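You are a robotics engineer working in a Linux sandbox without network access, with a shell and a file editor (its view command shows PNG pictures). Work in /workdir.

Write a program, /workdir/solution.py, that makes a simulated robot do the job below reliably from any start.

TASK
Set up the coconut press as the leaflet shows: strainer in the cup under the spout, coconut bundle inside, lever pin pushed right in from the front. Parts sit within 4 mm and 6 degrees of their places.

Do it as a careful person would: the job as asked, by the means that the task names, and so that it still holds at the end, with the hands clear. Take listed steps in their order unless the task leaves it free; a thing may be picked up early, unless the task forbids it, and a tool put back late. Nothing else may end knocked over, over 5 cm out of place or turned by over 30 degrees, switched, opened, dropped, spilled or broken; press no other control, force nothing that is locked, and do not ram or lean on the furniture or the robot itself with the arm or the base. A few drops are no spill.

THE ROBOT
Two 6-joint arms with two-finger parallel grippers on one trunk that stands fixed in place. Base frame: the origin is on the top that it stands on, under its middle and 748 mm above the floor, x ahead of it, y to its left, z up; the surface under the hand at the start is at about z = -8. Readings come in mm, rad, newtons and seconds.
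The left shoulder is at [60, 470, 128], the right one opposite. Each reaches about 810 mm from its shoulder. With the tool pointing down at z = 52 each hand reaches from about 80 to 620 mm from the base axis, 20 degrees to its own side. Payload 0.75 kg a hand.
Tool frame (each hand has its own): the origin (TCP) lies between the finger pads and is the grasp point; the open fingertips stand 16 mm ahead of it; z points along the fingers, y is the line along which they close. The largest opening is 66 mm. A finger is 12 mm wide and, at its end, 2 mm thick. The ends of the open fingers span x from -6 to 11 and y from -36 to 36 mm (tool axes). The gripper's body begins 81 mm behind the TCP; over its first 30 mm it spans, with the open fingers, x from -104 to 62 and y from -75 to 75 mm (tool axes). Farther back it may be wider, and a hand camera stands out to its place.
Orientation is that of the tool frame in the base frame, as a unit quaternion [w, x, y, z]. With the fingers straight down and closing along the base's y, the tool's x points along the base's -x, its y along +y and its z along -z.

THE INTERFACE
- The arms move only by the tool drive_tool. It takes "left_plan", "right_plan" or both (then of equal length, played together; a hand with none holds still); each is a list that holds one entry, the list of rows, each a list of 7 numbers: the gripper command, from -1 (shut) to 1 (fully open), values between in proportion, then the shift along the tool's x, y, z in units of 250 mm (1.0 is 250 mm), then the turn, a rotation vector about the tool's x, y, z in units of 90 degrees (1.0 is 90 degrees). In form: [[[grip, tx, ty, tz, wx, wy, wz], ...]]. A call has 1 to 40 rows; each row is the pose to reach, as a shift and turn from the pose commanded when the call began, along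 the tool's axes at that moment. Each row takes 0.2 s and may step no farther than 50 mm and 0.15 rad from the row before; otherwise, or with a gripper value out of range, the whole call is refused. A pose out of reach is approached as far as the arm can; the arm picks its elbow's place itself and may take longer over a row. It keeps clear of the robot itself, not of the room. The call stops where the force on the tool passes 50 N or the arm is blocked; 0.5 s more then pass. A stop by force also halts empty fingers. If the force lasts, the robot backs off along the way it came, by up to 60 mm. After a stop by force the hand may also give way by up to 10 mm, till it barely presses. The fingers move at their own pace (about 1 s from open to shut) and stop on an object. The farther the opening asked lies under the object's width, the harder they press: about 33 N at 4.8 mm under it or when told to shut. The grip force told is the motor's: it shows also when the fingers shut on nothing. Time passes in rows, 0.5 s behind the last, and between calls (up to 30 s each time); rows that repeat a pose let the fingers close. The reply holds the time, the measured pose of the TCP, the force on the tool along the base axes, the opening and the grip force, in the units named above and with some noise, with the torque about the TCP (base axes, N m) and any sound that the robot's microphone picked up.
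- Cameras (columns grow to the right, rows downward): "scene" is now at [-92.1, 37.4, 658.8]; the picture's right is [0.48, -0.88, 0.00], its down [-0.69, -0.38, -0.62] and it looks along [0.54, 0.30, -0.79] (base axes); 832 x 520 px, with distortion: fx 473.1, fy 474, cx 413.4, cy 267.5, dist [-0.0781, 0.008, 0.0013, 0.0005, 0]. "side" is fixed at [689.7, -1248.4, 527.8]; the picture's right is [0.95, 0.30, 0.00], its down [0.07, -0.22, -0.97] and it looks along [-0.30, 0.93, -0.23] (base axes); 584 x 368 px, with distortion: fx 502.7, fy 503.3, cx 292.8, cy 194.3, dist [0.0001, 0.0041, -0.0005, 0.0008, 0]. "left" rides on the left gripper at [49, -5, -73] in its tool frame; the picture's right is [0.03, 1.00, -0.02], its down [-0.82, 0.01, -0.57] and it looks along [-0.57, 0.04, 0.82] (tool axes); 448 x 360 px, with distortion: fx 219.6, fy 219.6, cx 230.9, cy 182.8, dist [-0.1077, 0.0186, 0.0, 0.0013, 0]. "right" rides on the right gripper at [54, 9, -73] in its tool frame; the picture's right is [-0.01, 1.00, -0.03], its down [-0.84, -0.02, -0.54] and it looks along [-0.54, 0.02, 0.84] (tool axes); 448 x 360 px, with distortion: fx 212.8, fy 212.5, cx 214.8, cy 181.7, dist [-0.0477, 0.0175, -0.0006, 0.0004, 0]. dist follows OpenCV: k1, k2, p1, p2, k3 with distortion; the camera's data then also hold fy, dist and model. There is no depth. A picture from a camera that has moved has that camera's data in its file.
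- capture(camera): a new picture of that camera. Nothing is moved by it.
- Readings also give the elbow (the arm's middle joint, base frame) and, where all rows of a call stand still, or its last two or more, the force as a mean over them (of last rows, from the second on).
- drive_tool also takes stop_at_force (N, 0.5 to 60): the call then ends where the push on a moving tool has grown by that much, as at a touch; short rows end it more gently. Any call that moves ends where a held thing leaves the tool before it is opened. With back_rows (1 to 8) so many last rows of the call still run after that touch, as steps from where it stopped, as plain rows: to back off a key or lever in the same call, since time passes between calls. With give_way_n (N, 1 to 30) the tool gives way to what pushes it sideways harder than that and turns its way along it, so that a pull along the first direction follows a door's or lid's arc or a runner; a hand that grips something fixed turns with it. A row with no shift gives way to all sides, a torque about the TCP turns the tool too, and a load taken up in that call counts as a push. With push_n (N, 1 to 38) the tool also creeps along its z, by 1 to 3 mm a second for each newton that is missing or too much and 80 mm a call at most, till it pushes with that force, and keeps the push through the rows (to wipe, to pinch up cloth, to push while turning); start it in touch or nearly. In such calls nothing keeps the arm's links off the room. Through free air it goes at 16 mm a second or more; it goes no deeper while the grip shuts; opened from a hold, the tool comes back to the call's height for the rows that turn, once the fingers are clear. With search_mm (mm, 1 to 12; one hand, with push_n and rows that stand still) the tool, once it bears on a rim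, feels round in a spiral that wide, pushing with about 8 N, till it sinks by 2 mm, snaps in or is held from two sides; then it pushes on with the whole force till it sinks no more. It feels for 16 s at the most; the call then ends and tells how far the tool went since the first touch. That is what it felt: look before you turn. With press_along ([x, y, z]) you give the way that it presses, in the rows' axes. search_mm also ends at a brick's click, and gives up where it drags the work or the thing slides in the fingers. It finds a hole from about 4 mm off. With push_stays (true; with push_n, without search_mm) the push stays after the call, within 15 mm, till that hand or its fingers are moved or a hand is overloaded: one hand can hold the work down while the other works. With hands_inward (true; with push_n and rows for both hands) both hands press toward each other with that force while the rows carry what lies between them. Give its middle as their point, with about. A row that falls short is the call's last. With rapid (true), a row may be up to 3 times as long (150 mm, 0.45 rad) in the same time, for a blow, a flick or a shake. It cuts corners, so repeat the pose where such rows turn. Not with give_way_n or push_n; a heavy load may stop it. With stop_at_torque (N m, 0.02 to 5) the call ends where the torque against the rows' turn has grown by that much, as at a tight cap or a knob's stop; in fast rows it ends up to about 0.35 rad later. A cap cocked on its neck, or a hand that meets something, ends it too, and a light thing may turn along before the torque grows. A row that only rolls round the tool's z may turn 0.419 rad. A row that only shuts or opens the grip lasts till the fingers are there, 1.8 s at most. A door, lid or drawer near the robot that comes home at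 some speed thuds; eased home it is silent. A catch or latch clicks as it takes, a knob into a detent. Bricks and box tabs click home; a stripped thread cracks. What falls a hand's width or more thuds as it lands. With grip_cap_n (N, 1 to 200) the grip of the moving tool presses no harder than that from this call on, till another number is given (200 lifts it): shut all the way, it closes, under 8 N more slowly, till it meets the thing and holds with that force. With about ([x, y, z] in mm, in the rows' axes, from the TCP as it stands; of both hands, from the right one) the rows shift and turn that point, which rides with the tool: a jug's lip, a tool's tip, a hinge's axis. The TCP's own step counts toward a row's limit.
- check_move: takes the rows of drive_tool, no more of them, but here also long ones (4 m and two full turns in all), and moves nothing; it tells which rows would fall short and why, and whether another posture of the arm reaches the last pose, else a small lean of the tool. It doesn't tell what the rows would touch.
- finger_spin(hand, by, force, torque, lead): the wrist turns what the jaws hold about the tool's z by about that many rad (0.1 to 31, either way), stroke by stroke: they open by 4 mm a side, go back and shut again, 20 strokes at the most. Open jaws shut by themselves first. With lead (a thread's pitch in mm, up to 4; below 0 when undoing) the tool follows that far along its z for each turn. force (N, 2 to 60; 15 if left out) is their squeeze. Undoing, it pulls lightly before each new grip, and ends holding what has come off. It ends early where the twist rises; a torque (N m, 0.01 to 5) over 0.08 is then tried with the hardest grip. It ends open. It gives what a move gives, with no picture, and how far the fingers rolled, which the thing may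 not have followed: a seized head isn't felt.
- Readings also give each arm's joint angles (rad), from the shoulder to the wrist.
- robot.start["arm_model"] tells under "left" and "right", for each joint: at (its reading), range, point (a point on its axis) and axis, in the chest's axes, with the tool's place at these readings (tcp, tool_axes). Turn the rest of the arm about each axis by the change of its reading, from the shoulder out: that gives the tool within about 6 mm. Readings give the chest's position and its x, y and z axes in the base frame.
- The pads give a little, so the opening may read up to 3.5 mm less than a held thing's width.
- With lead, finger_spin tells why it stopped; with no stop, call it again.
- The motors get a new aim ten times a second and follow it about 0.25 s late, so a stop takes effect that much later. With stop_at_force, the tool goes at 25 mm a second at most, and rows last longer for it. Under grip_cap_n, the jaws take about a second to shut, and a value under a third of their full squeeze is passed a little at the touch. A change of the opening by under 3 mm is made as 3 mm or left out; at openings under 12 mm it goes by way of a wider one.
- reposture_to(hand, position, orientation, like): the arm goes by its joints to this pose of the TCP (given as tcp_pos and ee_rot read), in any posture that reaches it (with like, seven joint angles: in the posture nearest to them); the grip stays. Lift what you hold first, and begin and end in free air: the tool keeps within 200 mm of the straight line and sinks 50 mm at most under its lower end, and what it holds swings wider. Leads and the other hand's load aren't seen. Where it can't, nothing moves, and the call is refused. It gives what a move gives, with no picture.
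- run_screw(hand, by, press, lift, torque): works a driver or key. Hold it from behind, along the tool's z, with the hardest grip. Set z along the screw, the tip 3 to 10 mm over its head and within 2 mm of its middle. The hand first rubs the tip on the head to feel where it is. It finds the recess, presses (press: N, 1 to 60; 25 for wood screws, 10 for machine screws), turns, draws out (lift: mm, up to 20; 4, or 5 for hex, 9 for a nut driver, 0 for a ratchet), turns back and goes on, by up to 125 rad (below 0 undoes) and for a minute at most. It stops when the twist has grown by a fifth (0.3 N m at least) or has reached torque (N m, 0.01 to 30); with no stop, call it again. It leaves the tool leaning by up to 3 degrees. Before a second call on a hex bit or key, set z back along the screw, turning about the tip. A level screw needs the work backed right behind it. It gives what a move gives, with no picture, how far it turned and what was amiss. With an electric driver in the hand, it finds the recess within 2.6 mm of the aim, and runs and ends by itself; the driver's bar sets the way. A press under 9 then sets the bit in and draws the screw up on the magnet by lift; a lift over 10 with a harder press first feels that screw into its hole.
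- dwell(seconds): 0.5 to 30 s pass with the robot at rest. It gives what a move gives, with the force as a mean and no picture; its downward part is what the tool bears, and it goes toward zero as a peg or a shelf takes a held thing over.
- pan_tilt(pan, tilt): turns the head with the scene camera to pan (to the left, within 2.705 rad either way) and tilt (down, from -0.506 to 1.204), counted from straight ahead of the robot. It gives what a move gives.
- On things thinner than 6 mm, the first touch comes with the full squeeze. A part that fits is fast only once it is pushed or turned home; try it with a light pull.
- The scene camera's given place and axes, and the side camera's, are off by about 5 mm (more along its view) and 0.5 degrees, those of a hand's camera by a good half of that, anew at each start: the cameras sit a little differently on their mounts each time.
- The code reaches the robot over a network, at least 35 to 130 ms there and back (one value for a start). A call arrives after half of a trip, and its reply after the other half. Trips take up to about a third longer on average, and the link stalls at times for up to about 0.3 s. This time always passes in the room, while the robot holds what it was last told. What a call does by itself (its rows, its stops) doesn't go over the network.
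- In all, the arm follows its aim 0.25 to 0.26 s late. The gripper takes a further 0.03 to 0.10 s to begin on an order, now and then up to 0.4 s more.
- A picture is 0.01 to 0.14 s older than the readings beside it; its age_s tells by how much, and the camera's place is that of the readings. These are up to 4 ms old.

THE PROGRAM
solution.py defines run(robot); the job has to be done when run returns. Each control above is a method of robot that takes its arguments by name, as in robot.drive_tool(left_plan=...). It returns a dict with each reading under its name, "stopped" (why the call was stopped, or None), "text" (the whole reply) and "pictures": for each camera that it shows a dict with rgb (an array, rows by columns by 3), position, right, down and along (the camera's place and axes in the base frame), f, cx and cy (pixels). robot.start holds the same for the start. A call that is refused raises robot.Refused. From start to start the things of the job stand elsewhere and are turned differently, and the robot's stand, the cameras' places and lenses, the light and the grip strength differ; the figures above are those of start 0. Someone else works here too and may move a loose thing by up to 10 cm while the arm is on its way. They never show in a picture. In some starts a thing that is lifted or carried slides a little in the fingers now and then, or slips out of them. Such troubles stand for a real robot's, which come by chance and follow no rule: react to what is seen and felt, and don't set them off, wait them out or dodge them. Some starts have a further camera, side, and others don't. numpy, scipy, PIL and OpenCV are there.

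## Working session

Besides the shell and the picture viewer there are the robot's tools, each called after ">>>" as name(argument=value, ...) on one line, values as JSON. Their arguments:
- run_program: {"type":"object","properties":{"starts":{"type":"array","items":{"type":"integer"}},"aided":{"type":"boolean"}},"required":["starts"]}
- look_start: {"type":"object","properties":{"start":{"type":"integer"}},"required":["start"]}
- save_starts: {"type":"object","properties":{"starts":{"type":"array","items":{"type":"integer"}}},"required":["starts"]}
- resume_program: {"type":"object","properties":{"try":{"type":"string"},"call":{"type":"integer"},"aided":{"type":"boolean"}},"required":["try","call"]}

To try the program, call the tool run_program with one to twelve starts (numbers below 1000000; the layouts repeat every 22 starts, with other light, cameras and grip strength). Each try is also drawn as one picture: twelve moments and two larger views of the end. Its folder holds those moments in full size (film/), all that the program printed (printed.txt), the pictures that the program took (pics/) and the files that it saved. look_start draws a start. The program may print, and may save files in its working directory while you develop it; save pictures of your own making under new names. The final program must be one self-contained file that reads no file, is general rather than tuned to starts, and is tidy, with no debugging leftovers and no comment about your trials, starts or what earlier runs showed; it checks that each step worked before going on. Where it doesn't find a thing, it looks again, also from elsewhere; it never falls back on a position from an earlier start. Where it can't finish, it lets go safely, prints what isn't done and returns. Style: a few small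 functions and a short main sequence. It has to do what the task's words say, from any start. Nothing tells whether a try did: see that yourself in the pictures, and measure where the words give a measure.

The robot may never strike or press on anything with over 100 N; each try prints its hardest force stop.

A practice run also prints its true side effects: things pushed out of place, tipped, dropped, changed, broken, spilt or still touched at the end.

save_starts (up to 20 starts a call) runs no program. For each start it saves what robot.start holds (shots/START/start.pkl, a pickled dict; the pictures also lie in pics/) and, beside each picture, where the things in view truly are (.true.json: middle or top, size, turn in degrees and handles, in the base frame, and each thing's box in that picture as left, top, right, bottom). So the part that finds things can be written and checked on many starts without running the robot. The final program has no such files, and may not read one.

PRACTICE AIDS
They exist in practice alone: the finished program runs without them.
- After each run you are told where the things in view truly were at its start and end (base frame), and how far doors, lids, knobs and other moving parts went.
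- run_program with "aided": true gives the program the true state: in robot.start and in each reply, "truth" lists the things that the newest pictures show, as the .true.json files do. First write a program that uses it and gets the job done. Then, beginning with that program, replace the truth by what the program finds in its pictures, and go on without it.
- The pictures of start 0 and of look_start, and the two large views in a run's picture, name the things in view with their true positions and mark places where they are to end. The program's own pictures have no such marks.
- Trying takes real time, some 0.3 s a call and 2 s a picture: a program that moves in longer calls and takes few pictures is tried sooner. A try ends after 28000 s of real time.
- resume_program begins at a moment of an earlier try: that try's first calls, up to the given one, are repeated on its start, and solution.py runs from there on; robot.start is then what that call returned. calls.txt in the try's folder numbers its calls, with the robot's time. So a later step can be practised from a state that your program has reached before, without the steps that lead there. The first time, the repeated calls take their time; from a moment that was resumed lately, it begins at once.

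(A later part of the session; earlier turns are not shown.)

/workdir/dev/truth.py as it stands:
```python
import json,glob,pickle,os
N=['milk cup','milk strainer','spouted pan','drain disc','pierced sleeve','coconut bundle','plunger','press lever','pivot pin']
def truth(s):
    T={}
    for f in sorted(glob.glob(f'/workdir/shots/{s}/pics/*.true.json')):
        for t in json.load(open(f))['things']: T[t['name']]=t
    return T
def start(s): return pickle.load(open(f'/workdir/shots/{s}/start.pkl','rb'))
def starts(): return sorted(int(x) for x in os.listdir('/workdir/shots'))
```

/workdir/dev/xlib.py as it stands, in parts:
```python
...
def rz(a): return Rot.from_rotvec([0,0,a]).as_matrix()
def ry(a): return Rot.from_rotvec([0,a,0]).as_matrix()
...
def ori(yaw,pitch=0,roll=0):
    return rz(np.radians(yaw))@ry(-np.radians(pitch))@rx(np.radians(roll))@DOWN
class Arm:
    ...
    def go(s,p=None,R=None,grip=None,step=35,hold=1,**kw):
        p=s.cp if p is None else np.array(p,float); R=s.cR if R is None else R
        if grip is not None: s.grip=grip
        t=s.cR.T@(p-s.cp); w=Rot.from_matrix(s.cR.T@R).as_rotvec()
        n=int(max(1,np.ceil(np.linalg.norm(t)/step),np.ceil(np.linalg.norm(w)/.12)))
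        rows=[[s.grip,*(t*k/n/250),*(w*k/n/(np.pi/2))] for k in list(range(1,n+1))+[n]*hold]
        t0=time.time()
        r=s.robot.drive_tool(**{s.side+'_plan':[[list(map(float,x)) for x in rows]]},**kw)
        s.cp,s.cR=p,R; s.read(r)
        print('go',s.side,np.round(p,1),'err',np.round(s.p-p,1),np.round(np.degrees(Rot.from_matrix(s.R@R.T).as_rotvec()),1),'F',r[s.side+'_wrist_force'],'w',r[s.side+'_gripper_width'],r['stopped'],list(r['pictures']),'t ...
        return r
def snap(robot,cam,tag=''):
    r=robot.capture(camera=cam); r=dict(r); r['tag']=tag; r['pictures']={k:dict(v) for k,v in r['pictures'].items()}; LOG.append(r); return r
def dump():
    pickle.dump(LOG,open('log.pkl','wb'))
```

```bash
cd /workdir; ls runs/004_start0 runs/004_start0/pics | head -30; cut -c1-400 runs/004_start0/printed.txt | head -40; head -12 runs/004_start0/calls.txt | cut -c1-300; python3 -c "
import pickle
L=pickle.load(open('runs/004_start0/log.pkl','rb'))
for r in L[:4]: print({k:v for k,v in r.items() if k not in ('pictures','truth')}, {c:{k:v for k,v in p.items() if k!='rgb'} for c,p in r['pictures'].items()})
"
```

```text
runs/004_start0:
calls.txt
film
film.png
log.pkl
pics
printed.txt
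solution.py

runs/004_start0/pics:
000_left.json
000_left.png
000_right.json
000_right.png
000_scene.json
000_scene.png
000_side.json
000_side.png
003_scene.json
003_scene.png
005_left.json
005_left.png
007_left.json
007_left.png
010_left.json
010_left.png
012_left.json
012_left.png
013_scene.json
013_scene.png
/workdir/runs/004_start0 ['Refused', 'start']
[{'name': 'milk cup', 'centre': [89.0, 266.0, 15.0], 'size': [55.0, 55.0, 45.0], 'yaw': 96.0, 'tilt': 0, 'foot_top_z': [-8.0, 37.0]}, {'name': 'milk strainer', 'centre': [214.0, 499.0, 4.0], 'size': [53.0, 53.0, 22.0], 'yaw': 137.0, 'tilt': 0, 'foot_top_z': [-8.0, 15.0]}, {'name': 'spouted pan', 'centre': [343.0, 471.0, 3.0], 'size': [124.0, 85.0, 20.0], 'yaw': -63.0, 'tilt': 0, 'foot_top_z': [-8.
go left [327.9 382.8 306. ] err [0. 0. 0.] [0. 0. 0.] F [-1.6, 0.6, 0.2] w 65.9 None [] t 1.0 0.5
t: 1.0
left_tcp_pos: [327.9, 382.8, 306.0]
left_ee_rot: [-0.005, 0.0, 1.0, 0.003]
left_wrist_force: [-1.6, 0.6, 0.2]
left_mean force: [-0.93, 0.54, -1.09]
left_moment: [-0.04, -0.09, 0.0]
left_gripper_width: 65.9
left_gripper_force: 0.0
left_joint angles: [0.316, -0.22, 0.0, 1.548, -0.002, 1.826, 0.314]
left_elbow: [53.1, 471.9, 434.1]
right_tcp_pos: [300.7, -470.5, 324.8]
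right_ee_rot: [-0.006, -0.001, 1.0, -0.002]
right_wrist_force: [-0.3, -1.1, 0.6]
right_mean force: [-0.32, -0.55, 0.47]
right_moment: [0.06, 0.05, 0.04]
right_gripper_width: 65.9
right_gripper_force: 0.1
right_joint angles: [0.002, -0.333, 0.0, 1.588, -0.003, 1.901, -0.003]
right_elbow: [18.0, -469.9, 431.2]
left joints allow a turn about the tool's z of: [3.316, -2.618]
chest position: [0.2, 0.1, 128.1]
chest axes: [[1.0, 0.0, 0.0], [0.0, 1.0, 0.0], [0.0, 0.0, 1.0]]
head pan, tilt: [0.503, 0.906]
{'stopped': <class 'NoneType'>, 'text': <class 'str'>, 't': <class 'float'>, 'left_tcp_pos': <class 'list'>, 'left_ee_rot': <class 'list'>, 'left_wrist_force': <class 'list'>, 'left_mean force': <class 'list'>, 'left_moment': <class 'list'>, 'left_gripper_width': <class 'float'>, 'left_gripper_force': <class 'float'>, 'left_joint angles': <class 'list'>, 'left_elbow': <class 'list'>, 'right_tcp_po
left hand would fall short: row 2 (row 2: joint 5 at its end (1 is at the shoulder); short by 554.0 mm and 0.0 rad; no clear posture reaches the last pose from here)
taken
go left [300. 230. 260.] err [-1.6  1.3 -2.8] [-0.  -0.4  0.2] F [-6.4, 6.3, -4.3] w 65.9 None [] t 3.8 1.1
go left [310. 160. 250.] err [-11.6  71.3   7.2] [  0.2  -0.4 -44.8] F [-6.8, 6.1, -4.6] w 65.9 None [] t 4.7 0.4
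go left [250. 160. 200.] err [  7.9 112.4   6. ] [  0.2   0.  -45. ] F [3.9, -3.9, 3.4] w 65.9 None [] t 6.8 0.9
go left [300. 190. 130.] err [12.2 70.9  7.5] [  0.   -0.  -44.8] F [-4.1, 4.2, -0.5] w 65.9 None [] t 9.4 1.1
go left [300. 220.  70.] err [37.  59.  12.1] [  0.2  -0.8 -45. ] F [0.6, -0.6, 3.1] w 65.9 None [] t 11.1 0.6
go left [280. 170. 230.] err [ 6.1 89.3  1. ] [  0.7   0.5 -44.8] F [0.1, -0.1, -3.9] w 65.9 None [] t 13.4 0.9
go left [250.  50. 230.] err [-70.5 144.9   5.6] [  0.7  -0.1 -45.3] F [2.0, -5.3, 3.5] w 65.9 None [] t 16.1 1.1
go left [260.  40. 170.] err [-78.9 141.4   5.8] [  0.4  -0.4 -44.6] F [0.3, -4.8, 2.6] w 65.9 None [] t 18.0 0.8
go left [250.  50. 240.] err [-72.  147.2   4.8] [  0.5  -0.7 -44.9] F [-1.7, 3.9, -4.1] w 65.9 None [] t 20.1 0.8
go left [340.  70. 240.] err [-85.6  76.2   6.4] [  0.3  -0.3 -44.5] F [-4.5, 6.9, -4.6] w 65.9 None [] t 23.2 1.3
go left [330. 150. 240.] err [-21.2  58.3   4.7] [  0.6  -0.1 -44.9] F [5.7, -5.3, 2.1] w 65.9 None [] t 25.1 0.7
1 1.0 s drive_tool
2 1.1 s check_move
3 1.2 s capture
4 3.8 s drive_tool
5 3.9 s capture
6 4.7 s drive_tool
7 4.8 s capture
8 6.8 s drive_tool
9 6.8 s capture
10 9.4 s drive_tool
11 9.5 s capture
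12 9.6 s capture
{'stopped': None, 'text': 'taken', 'taken': '', 'tag': ''} {'scene': {'position': array([-92.1,  37.4, 658.8]), 'right': array([ 0.4822, -0.8761,  0.    ]), 'down': array([-0.6893, -0.3794, -0.6172]), 'along': array([ 0.5407,  0.2976, -0.7868]), 'f': 473.1, 'cx': 413.4, 'cy': 267.5, 'fy': 474.0, 'dist': array([-0.0781,  0.008 ,  0.0013,  0.0005,  0.    ]), 'model': 'radial', 'age_s': 0.022}}
{'stopped': None, 'text': 'taken', 'taken': '', 'tag': ''} {'left': {'position': array([290.4, 232.1, 344.1]), 'right': array([0.6925, 0.7202, 0.0409]), 'down': array([ 0.7155, -0.693 ,  0.089 ]), 'along': array([ 0.0924, -0.0324, -0.9952]), 'f': 219.6, 'cx': 230.9, 'cy': 182.8, 'fy': 219.6, 'dist': array([-0.1077,  0.0186,  0.    ,  0.0013,  0.    ]), 'model': 'radial', 'age_s': 0.024}}
{'stopped': None, 'text': 'taken', 'taken': '', 'tag': ''} {'left': {'position': array([290.3, 232.1, 344.1]), 'right': array([0.6925, 0.7202, 0.0409]), 'down': array([ 0.7155, -0.693 ,  0.089 ]), 'along': array([ 0.0924, -0.0324, -0.9952]), 'f': 219.6, 'cx': 230.9, 'cy': 182.8, 'fy': 219.6, 'dist': array([-0.1077,  0.0186,  0.    ,  0.0013,  0.    ]), 'model': 'radial', 'age_s': 0.016}}
{'stopped': None, 'text': 'taken', 'taken': '', 'tag': ''} {'left': {'position': array([220.5, 303.4, 278.7]), 'right': array([0.6843, 0.7287, 0.0258]), 'down': array([ 0.5893, -0.5735,  0.5691]), 'along': array([ 0.4295, -0.3742, -0.8219]), 'f': 219.6, 'cx': 230.9, 'cy': 182.8, 'fy': 219.6, 'dist': array([-0.1077,  0.0186,  0.    ,  0.0013,  0.    ]), 'model': 'radial', 'age_s': 0.045}}
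```

```bash
cd /workdir; cat >> dev/xlib.py <<'E'
SH={'left':np.array([60,470,128.]),'right':np.array([60,-470,128.])}
def ik(side,p,R):
    """waist, shoulder, elbow, roll, pitch, spin (sign convention of the right arm)"""
    w=np.asarray(p,float)-200*R[:,2]-SH[side]; d=np.linalg.norm(w)
    if d>604: return None
    a=np.arctan2(w[1],w[0]); e=np.pi-np.arccos((305.9**2+300**2-d*d)/(2*305.9*300))
    u=np.arctan2(np.hypot(w[0],w[1]),w[2])-np.arctan2(300*np.sin(e),305.9+300*np.cos(e))
    M=(rz(a)@ry(u+e)).T@R
    r,pi_,sp=Rot.from_matrix(M).as_euler('ZYZ')
    return np.array([a,u-.1974,e+.1974,r,pi_,sp])
_KEYS=('t:','left_','right_','chest','head','left joints','right joints')
def extra(r): return [l for l in r['text'].split('\n') if not l.startswith(_KEYS)]
E
sed -i "s/list(r\['pictures'\]),'t'/extra(r),'t'/" dev/xlib.py
python3 - <<'E'
import sys; sys.path.insert(0,'/workdir/dev')
from xlib import *
from truth import *
for s in (0,8):
  d=start(s)
  for side in SH:
    print(d[side+'_joint angles'],ik(side,d[side+'_tcp_pos'],Rot.from_quat(d[side+'_ee_rot'],scalar_first=True).as_matrix()).round(3))
for p,R in [((300,230,260),ori(-45,-30)),((300,200,230),ori(-45,-25)),((310,160,230),ori(0,-15)),((250,160,200),ori(0,0)),((300,190,130),ori(-45,-20)),((300,220,70),ori(-45,-10)),((280,170,230),ori(-45,0)),((250,50,230),ori(0,20)),((260,40,170),ori(0,45)),((250,50,240),ori(0,20)),((340,70,240),ori(-60,0)),((330,150,240),ori(-80,10))]:
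    q=ik('left',p,R); print(p,q if q is None else q.round(2))
E
python3 -c "
import cv2,numpy as np,glob
f=sorted(glob.glob('runs/004_start0/pics/*_left.png'))[1:]
ims=[cv2.imread(x) for x in f]; ims=[ims[0]]+ims[2:]; ims=ims[:9]
cv2.imwrite('/tmp/a.png',np.vstack([np.hstack(ims[i:i+3]) for i in (0,3,6)]))"
```

```text
[0.316, -0.22, 0.0, 1.548, -0.002, 1.826, 0.314] [-0.317 -0.221  1.549  0.003  1.825 -0.316]
[0.002, -0.333, 0.0, 1.588, -0.002, 1.901, -0.003] [ 1.000e-03 -3.350e-01  1.588e+00 -2.000e-03  1.901e+00 -1.000e-03]
[0.031, -0.08, 0.0, 1.389, 0.002, 1.848, 0.03] [-0.031 -0.081  1.388 -0.003  1.85  -0.031]
[0.002, -0.335, 0.0, 1.588, 0.0, 1.899, 0.0] [ 0.002 -0.335  1.589  0.     1.9    0.002]
(300, 230, 260) [-0.79  0.28  1.17  0.    2.21  0.  ]
(300, 200, 230) [-0.83  0.3   1.22 -0.02  2.05 -0.05]
(310, 160, 230) [-0.8   0.25  1.25 -0.19  1.82 -0.83]
(250, 160, 200) [-1.02  0.02  1.64  0.    1.48 -1.02]
(300, 190, 130) [-0.85  0.31  1.53 -0.02  1.66 -0.06]
(300, 220, 70) [-0.8   0.2   1.87 -0.    1.25 -0.02]
(280, 170, 230) [-0.94  0.04  1.51 -0.    1.59 -0.15]
(250, 50, 230) [-1.29  0.27  1.25  0.34  1.53 -1.29]
(260, 40, 170) [-1.44  0.3   1.56  0.82  1.27 -1.69]
(250, 50, 240) [-1.29  0.27  1.21  0.33  1.56 -1.28]
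(340, 70, 240) [-0.96  0.51  0.79  0.    1.84  0.09]
(330, 150, 240) [-0.83  0.1   1.42 -0.09  1.48  0.57]
```

View /tmp/a.png

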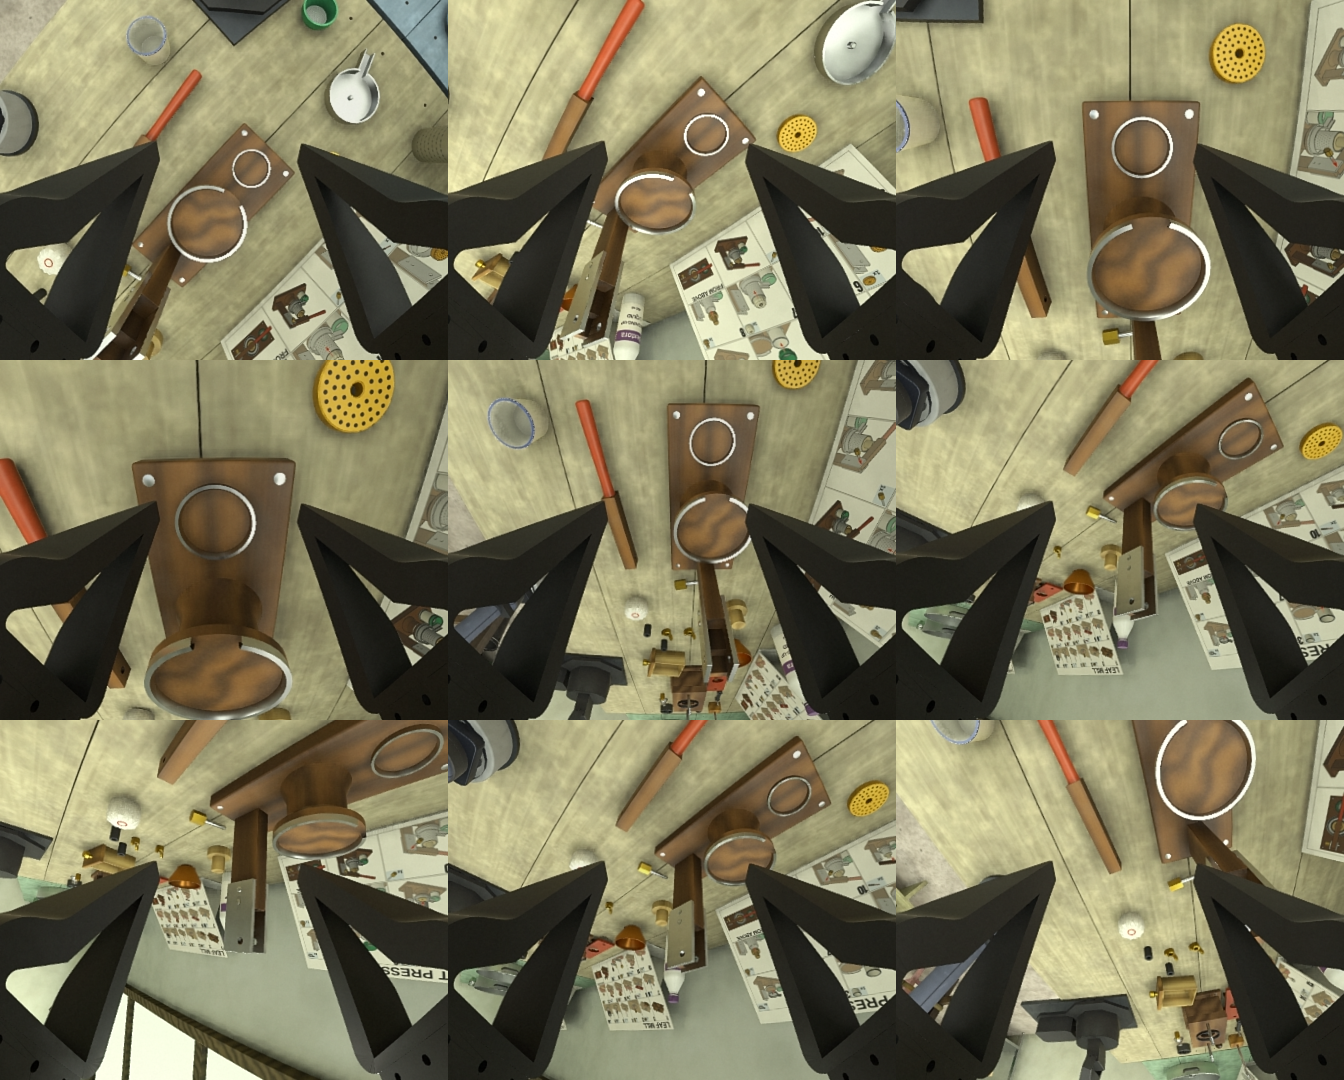

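```bash
cd /workdir; cat > dev/x2.py <<'E'
VIEWS=[((300,200,230),(-45,-25)),((310,160,230),(0,-15)),((250,160,200),(0,0)),((250,50,230),(0,20)),((270,50,190),(0,45)),((300,50,175),(0,40)),((270,50,200),(0,20)),((300,50,240),(0,0)),((345,50,235),(0,-15)),((340,70,235),(-60,0)),((350,80,225),(-90,0)),((350,120,200),(-90,20)),((350,130,160),(-90,40)),((330,150,240),(-80,10)),
((240,170,70),(0,30)),((240,240,50),(0,30)),((200,160,130),(0,-20)),((200,70,60),(0,0)),((170,70,45),(0,30)),((220,60,60),(-80,0)),((200,160,130),(-60,0)),
((100,270,100),(-80,-20)),((100,310,70),(-80,0)),((150,330,150),(-45,0)),((220,495,90),(0,-20)),((220,495,45),(0,0)),((330,465,110),(0,-20)),((310,465,50),(0,10)),((330,520,50),(-60,20)),((400,370,70),(-20,-20)),((380,370,35),(-20,20)),((420,450,160),(0,0)),((490,520,120),(0,-20)),((440,515,70),(0,20)),((330,380,280),(0,0))]
RV=[((300,-300,250),(30,0)),((220,-110,110),(65,-20)),((210,-130,60),(65,20)),((320,-40,90),(60,0)),((320,-40,40),(60,15)),((300,-25,45),(0,15)),((400,-110,140),(45,0)),((435,-100,90),(45,-15)),((395,-140,60),(45,25)),((300,-200,250),(45,0)),((330,-20,200),(80,35)),((300,-300,250),(30,0))]
def run(robot):
    for side,V in (('left',VIEWS),('right',RV)):
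        A=Arm(robot,side)
        for p,o in V:
            m=A.go(p,ori(*o),hold=2); r=snap(robot,side); r['arm']={k:v for k,v in m.items() if k not in ('pictures','text')}; r['cmd']=(A.cp,A.cR)
    dump()
E
cat dev/xlib.py dev/x2.py > solution.py; python3 -c "
from solution import *
for side,V in (('left',VIEWS),('right',RV)):
  for p,o in V:
    q=ik(side,p,ori(*o))
    if q is None or q[4]>2.15 or q[2]>3 or q[1]>1.2: print(side,p,o,q)
"
```

```text
left (345, 50, 235) (0, -15) None
```

>>> run_program(starts=[0])

```text
start 0: the program ran to its end; ended at 104 s after 94 calls; force stops 1, the hardest at 95 N; side effects: none; picture: runs/005_start0/film.png
truly, at the start (base frame, mm): milk cup middle [89.0, 266.0, 15.0], turned 96.0 degrees; milk strainer middle [214.0, 499.0, 4.0], turned 137.0 degrees; spouted pan middle [343.0, 471.0, 3.0], turned -63.0 degrees; drain disc middle [416.0, 352.0, -2.0], turned 73.0 degrees; pierced sleeve middle [509.0, 522.0, 27.0], turned 22.0 degrees; coconut bundle middle [224.0, -92.0, 11.0], turned -103.0 degrees; plunger middle [444.0, -93.0, 18.0], turned -55.0 degrees; press lever middle [193.0, 161.0, 5.0], turned -79.0 degrees; pivot pin middle [335.0, -13.0, 1.0], turned -73.0 degrees; powder drawer middle [290.0, -349.0, 15.0], turned -97.0 degrees; clamp plate middle [481.0, -475.0, 8.0], turned -84.0 degrees; plate rest middle [481.0, -475.0, -2.0], turned -84.0 degrees; spacer middle [291.0, -254.0, 6.0], turned -92.0 degrees; picture leaflet middle [604.0, 221.0, 123.0], turned -83.0 degrees; copper hopper middle [475.0, -249.0, 21.0], turned -99.0 degrees; wing nut middle [297.0, -202.0, 4.0], turned -46.0 degrees
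truly, at the end (base frame, mm): milk cup middle [89.0, 266.0, 15.0], turned 96.0 degrees; milk strainer middle [214.0, 499.0, 4.0], turned 137.0 degrees; spouted pan middle [343.0, 471.0, 3.0], turned -63.0 degrees; drain disc middle [416.0, 352.0, -2.0], turned 73.0 degrees; pierced sleeve middle [509.0, 522.0, 27.0], turned 22.0 degrees; coconut bundle middle [224.0, -92.0, 11.0], turned -103.0 degrees; plunger middle [444.0, -93.0, 18.0], turned -55.0 degrees; press lever middle [193.0, 161.0, 5.0], turned -79.0 degrees; pivot pin middle [335.0, -13.0, 1.0], turned -73.0 degrees; powder drawer middle [290.0, -349.0, 15.0], turned -97.0 degrees; spacer middle [291.0, -254.0, 6.0], turned -92.0 degrees; wing nut middle [297.0, -202.0, 4.0], turned -46.0 degrees; spacer middle [247.0, -185.0, 6.0], turned -70.0 degrees; wing nut middle [353.0, -194.0, 4.0], turned -37.0 degrees; copper hopper middle [475.0, -249.0, 21.0], turned -99.0 degrees; clamp plate middle [481.0, -475.0, 8.0], turned -84.0 degrees
 w 65.9 None [] t 66.9 1.0
go left [420. 450. 160.] err [-8.2 -0.3  3.5] [-0.3 -3.3 -0.1] F [-6.5, 0.3, -2.8] w 65.9 None [] t 69.0 0.9
go left [490. 520. 120.] err [-5.4 -1.   7.9] [-0.5 -3.4  0.2] F [-10.8, -0.9, -1.7] w 65.9 None [] t 70.8 0.8
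go left [440. 515.  70.] err [-0.5 -1.7  1.8] [-0.7 -2.7 -0. ] F [7.2, 0.4, -1.3] w 65.9 None [] t 73.1 1.0
go left [330. 380. 280.] err [-13.4   2.   -3.9] [ 0.1 -3.2 -0.1] F [0.2, 0.9, -3.0] w 65.9 None [] t 75.8 1.2
go right [ 300. -300.  250.] err [ 0.  -1.7  1.4] [-0.2 -0.3  0. ] F [0.2, -0.8, 2.8] w 65.9 None [] t 78.1 1.0
go right [ 220. -110.  110.] err [ 1.  -3.5 -3. ] [-0.9 -0.8 -0.1] F [-3.7, -7.8, -1.6] w 65.9 None [] t 80.8 1.3
go right [ 210. -130.   60.] err [ 2.3 -2.4 -6.1] [-1.4 -0.2  0.3] F [3.2, 7.3, -2.0] w 65.9 None [] t 83.1 1.2
go right [320. -40.  90.] err [ -5.8 -18.9  -0.8] [-1.1  0.3  3.2] F [-2.1, -4.9, 4.0] w 65.9 stopped in row 7 (right hand): the force on the tool passed its limit at 95 N (the readings are from after the stop); the commanded pose is now the measured one ['stops so far: 1, the hardest at 95 N', 'stopped in row 7 (right hand): the force on the tool passed its limit at 95 N (the readings are from after the stop); the commanded pose is now the measured one'] t 85.0 0.9
go right [320. -40.  40.] err [ -7.6 -17.2  -7. ] [-1.5  0.3  2.4] F [4.8, 9.4, -1.9] w 65.9 None ['stops so far: 1, the hardest at 95 N'] t 86.8 0.7
go right [300. -25.  45.] err [ -6.9 -20.2   1. ] [-0.5 -0.3  2.2] F [-2.4, -8.3, 0.2] w 65.9 None ['stops so far: 1, the hardest at 95 N'] t 89.6 1.2
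go right [ 400. -110.  140.] err [ -5.1 -14.9   1.3] [-0.5 -0.2  2.2] F [-7.2, -7.7, -2.7] w 65.9 None ['stops so far: 1, the hardest at 95 N'] t 92.1 1.0
go right [ 435. -100.   90.] err [ -5.2 -10.8   1.3] [-0.2  0.1  2.5] F [-11.4, -10.5, -1.9] w 65.9 None ['stops so far: 1, the hardest at 95 N'] t 93.8 0.7
go right [ 395. -140.   60.] err [ -4.  -12.3  -4.8] [-1.   0.7  2.3] F [6.3, 6.8, -1.8] w 65.9 None ['stops so far: 1, the hardest at 95 N'] t 96.1 0.9
go right [ 300. -200.  250.] err [  0.8 -16.1  -4.1] [-1.1  0.6  2.1] F [0.1, 1.0, -4.6] w 65.9 None ['stops so far: 1, the hardest at 95 N'] t 98.6 1.0
go right [330. -20. 200.] err [ -7.6 -18.9  -0.2] [-1.1 -0.   2. ] F [-4.1, -6.1, -1.8] w 65.9 None ['stops so far: 1, the hardest at 95 N'] t 101.3 1.0
go right [ 300. -300.  250.] err [  4.3 -14.5   1. ] [-0.3  0.1  2.4] F [5.1, 2.4, 1.3] w 65.9 None ['stops so far: 1, the hardest at 95 N'] t 104.2 1.1
```

```bash
cd /workdir; sed -n 8,11p runs/005_start0/printed.txt | cut -c1-500; python3 -c "
import cv2,numpy as np,pickle
L=pickle.load(open('runs/005_start0/log.pkl','rb'))
ims=[]
for i,r in enumerate(L):
    im=np.ascontiguousarray(list(r['pictures'].values())[0]['rgb'][::-1,::-1,::-1]); cv2.putText(im,str(i),(5,25),0,.8,(0,255,255),2); ims.append(im)
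def sheet(ix,f): cv2.imwrite(f,np.vstack([np.hstack([ims[j] for j in ix[i:i+4]]) for i in range(0,len(ix),4)]))
sheet([3,4,5,7,8,9,10,11,12,14,15,18],'/tmp/a.png')
sheet([19,22,25,27,28,30,32,33,37,39,40,43],'/tmp/b.png')
"
```

```text
go left [300.  50. 240.] err [ 0.6  0.  -2.4] [ 0.8 -0.5  0.3] F [-6.6, 11.4, -6.2] w 65.9 None [] t 15.2 0.8
go left [345.  50. 235.] err [-9.3  0.2 -1.3] [ 0.3 -3.7 -0. ] F [-3.2, 3.8, -0.6] w 65.9 None ['left hand out of reach, approached as far as the arm can: row 3 (row 3: joint 5 at its end (1 is at the shoulder); short by 11.0 mm and 0.052 rad)'] t 16.5 0.6
go left [340.  70. 235.] err [ -8.4  -1.6 -11. ] [ 1.3 -2.8  0.3] F [8.3, -12.4, 5.2] w 65.9 None [] t 19.4 1.3
go left [350.  80. 225.] err [ -9.8  -2.  -10.1] [ 1.3 -3.1  0.2] F [7.7, -12.0, 4.5] w 65.9 None [] t 21.5 0.9
```

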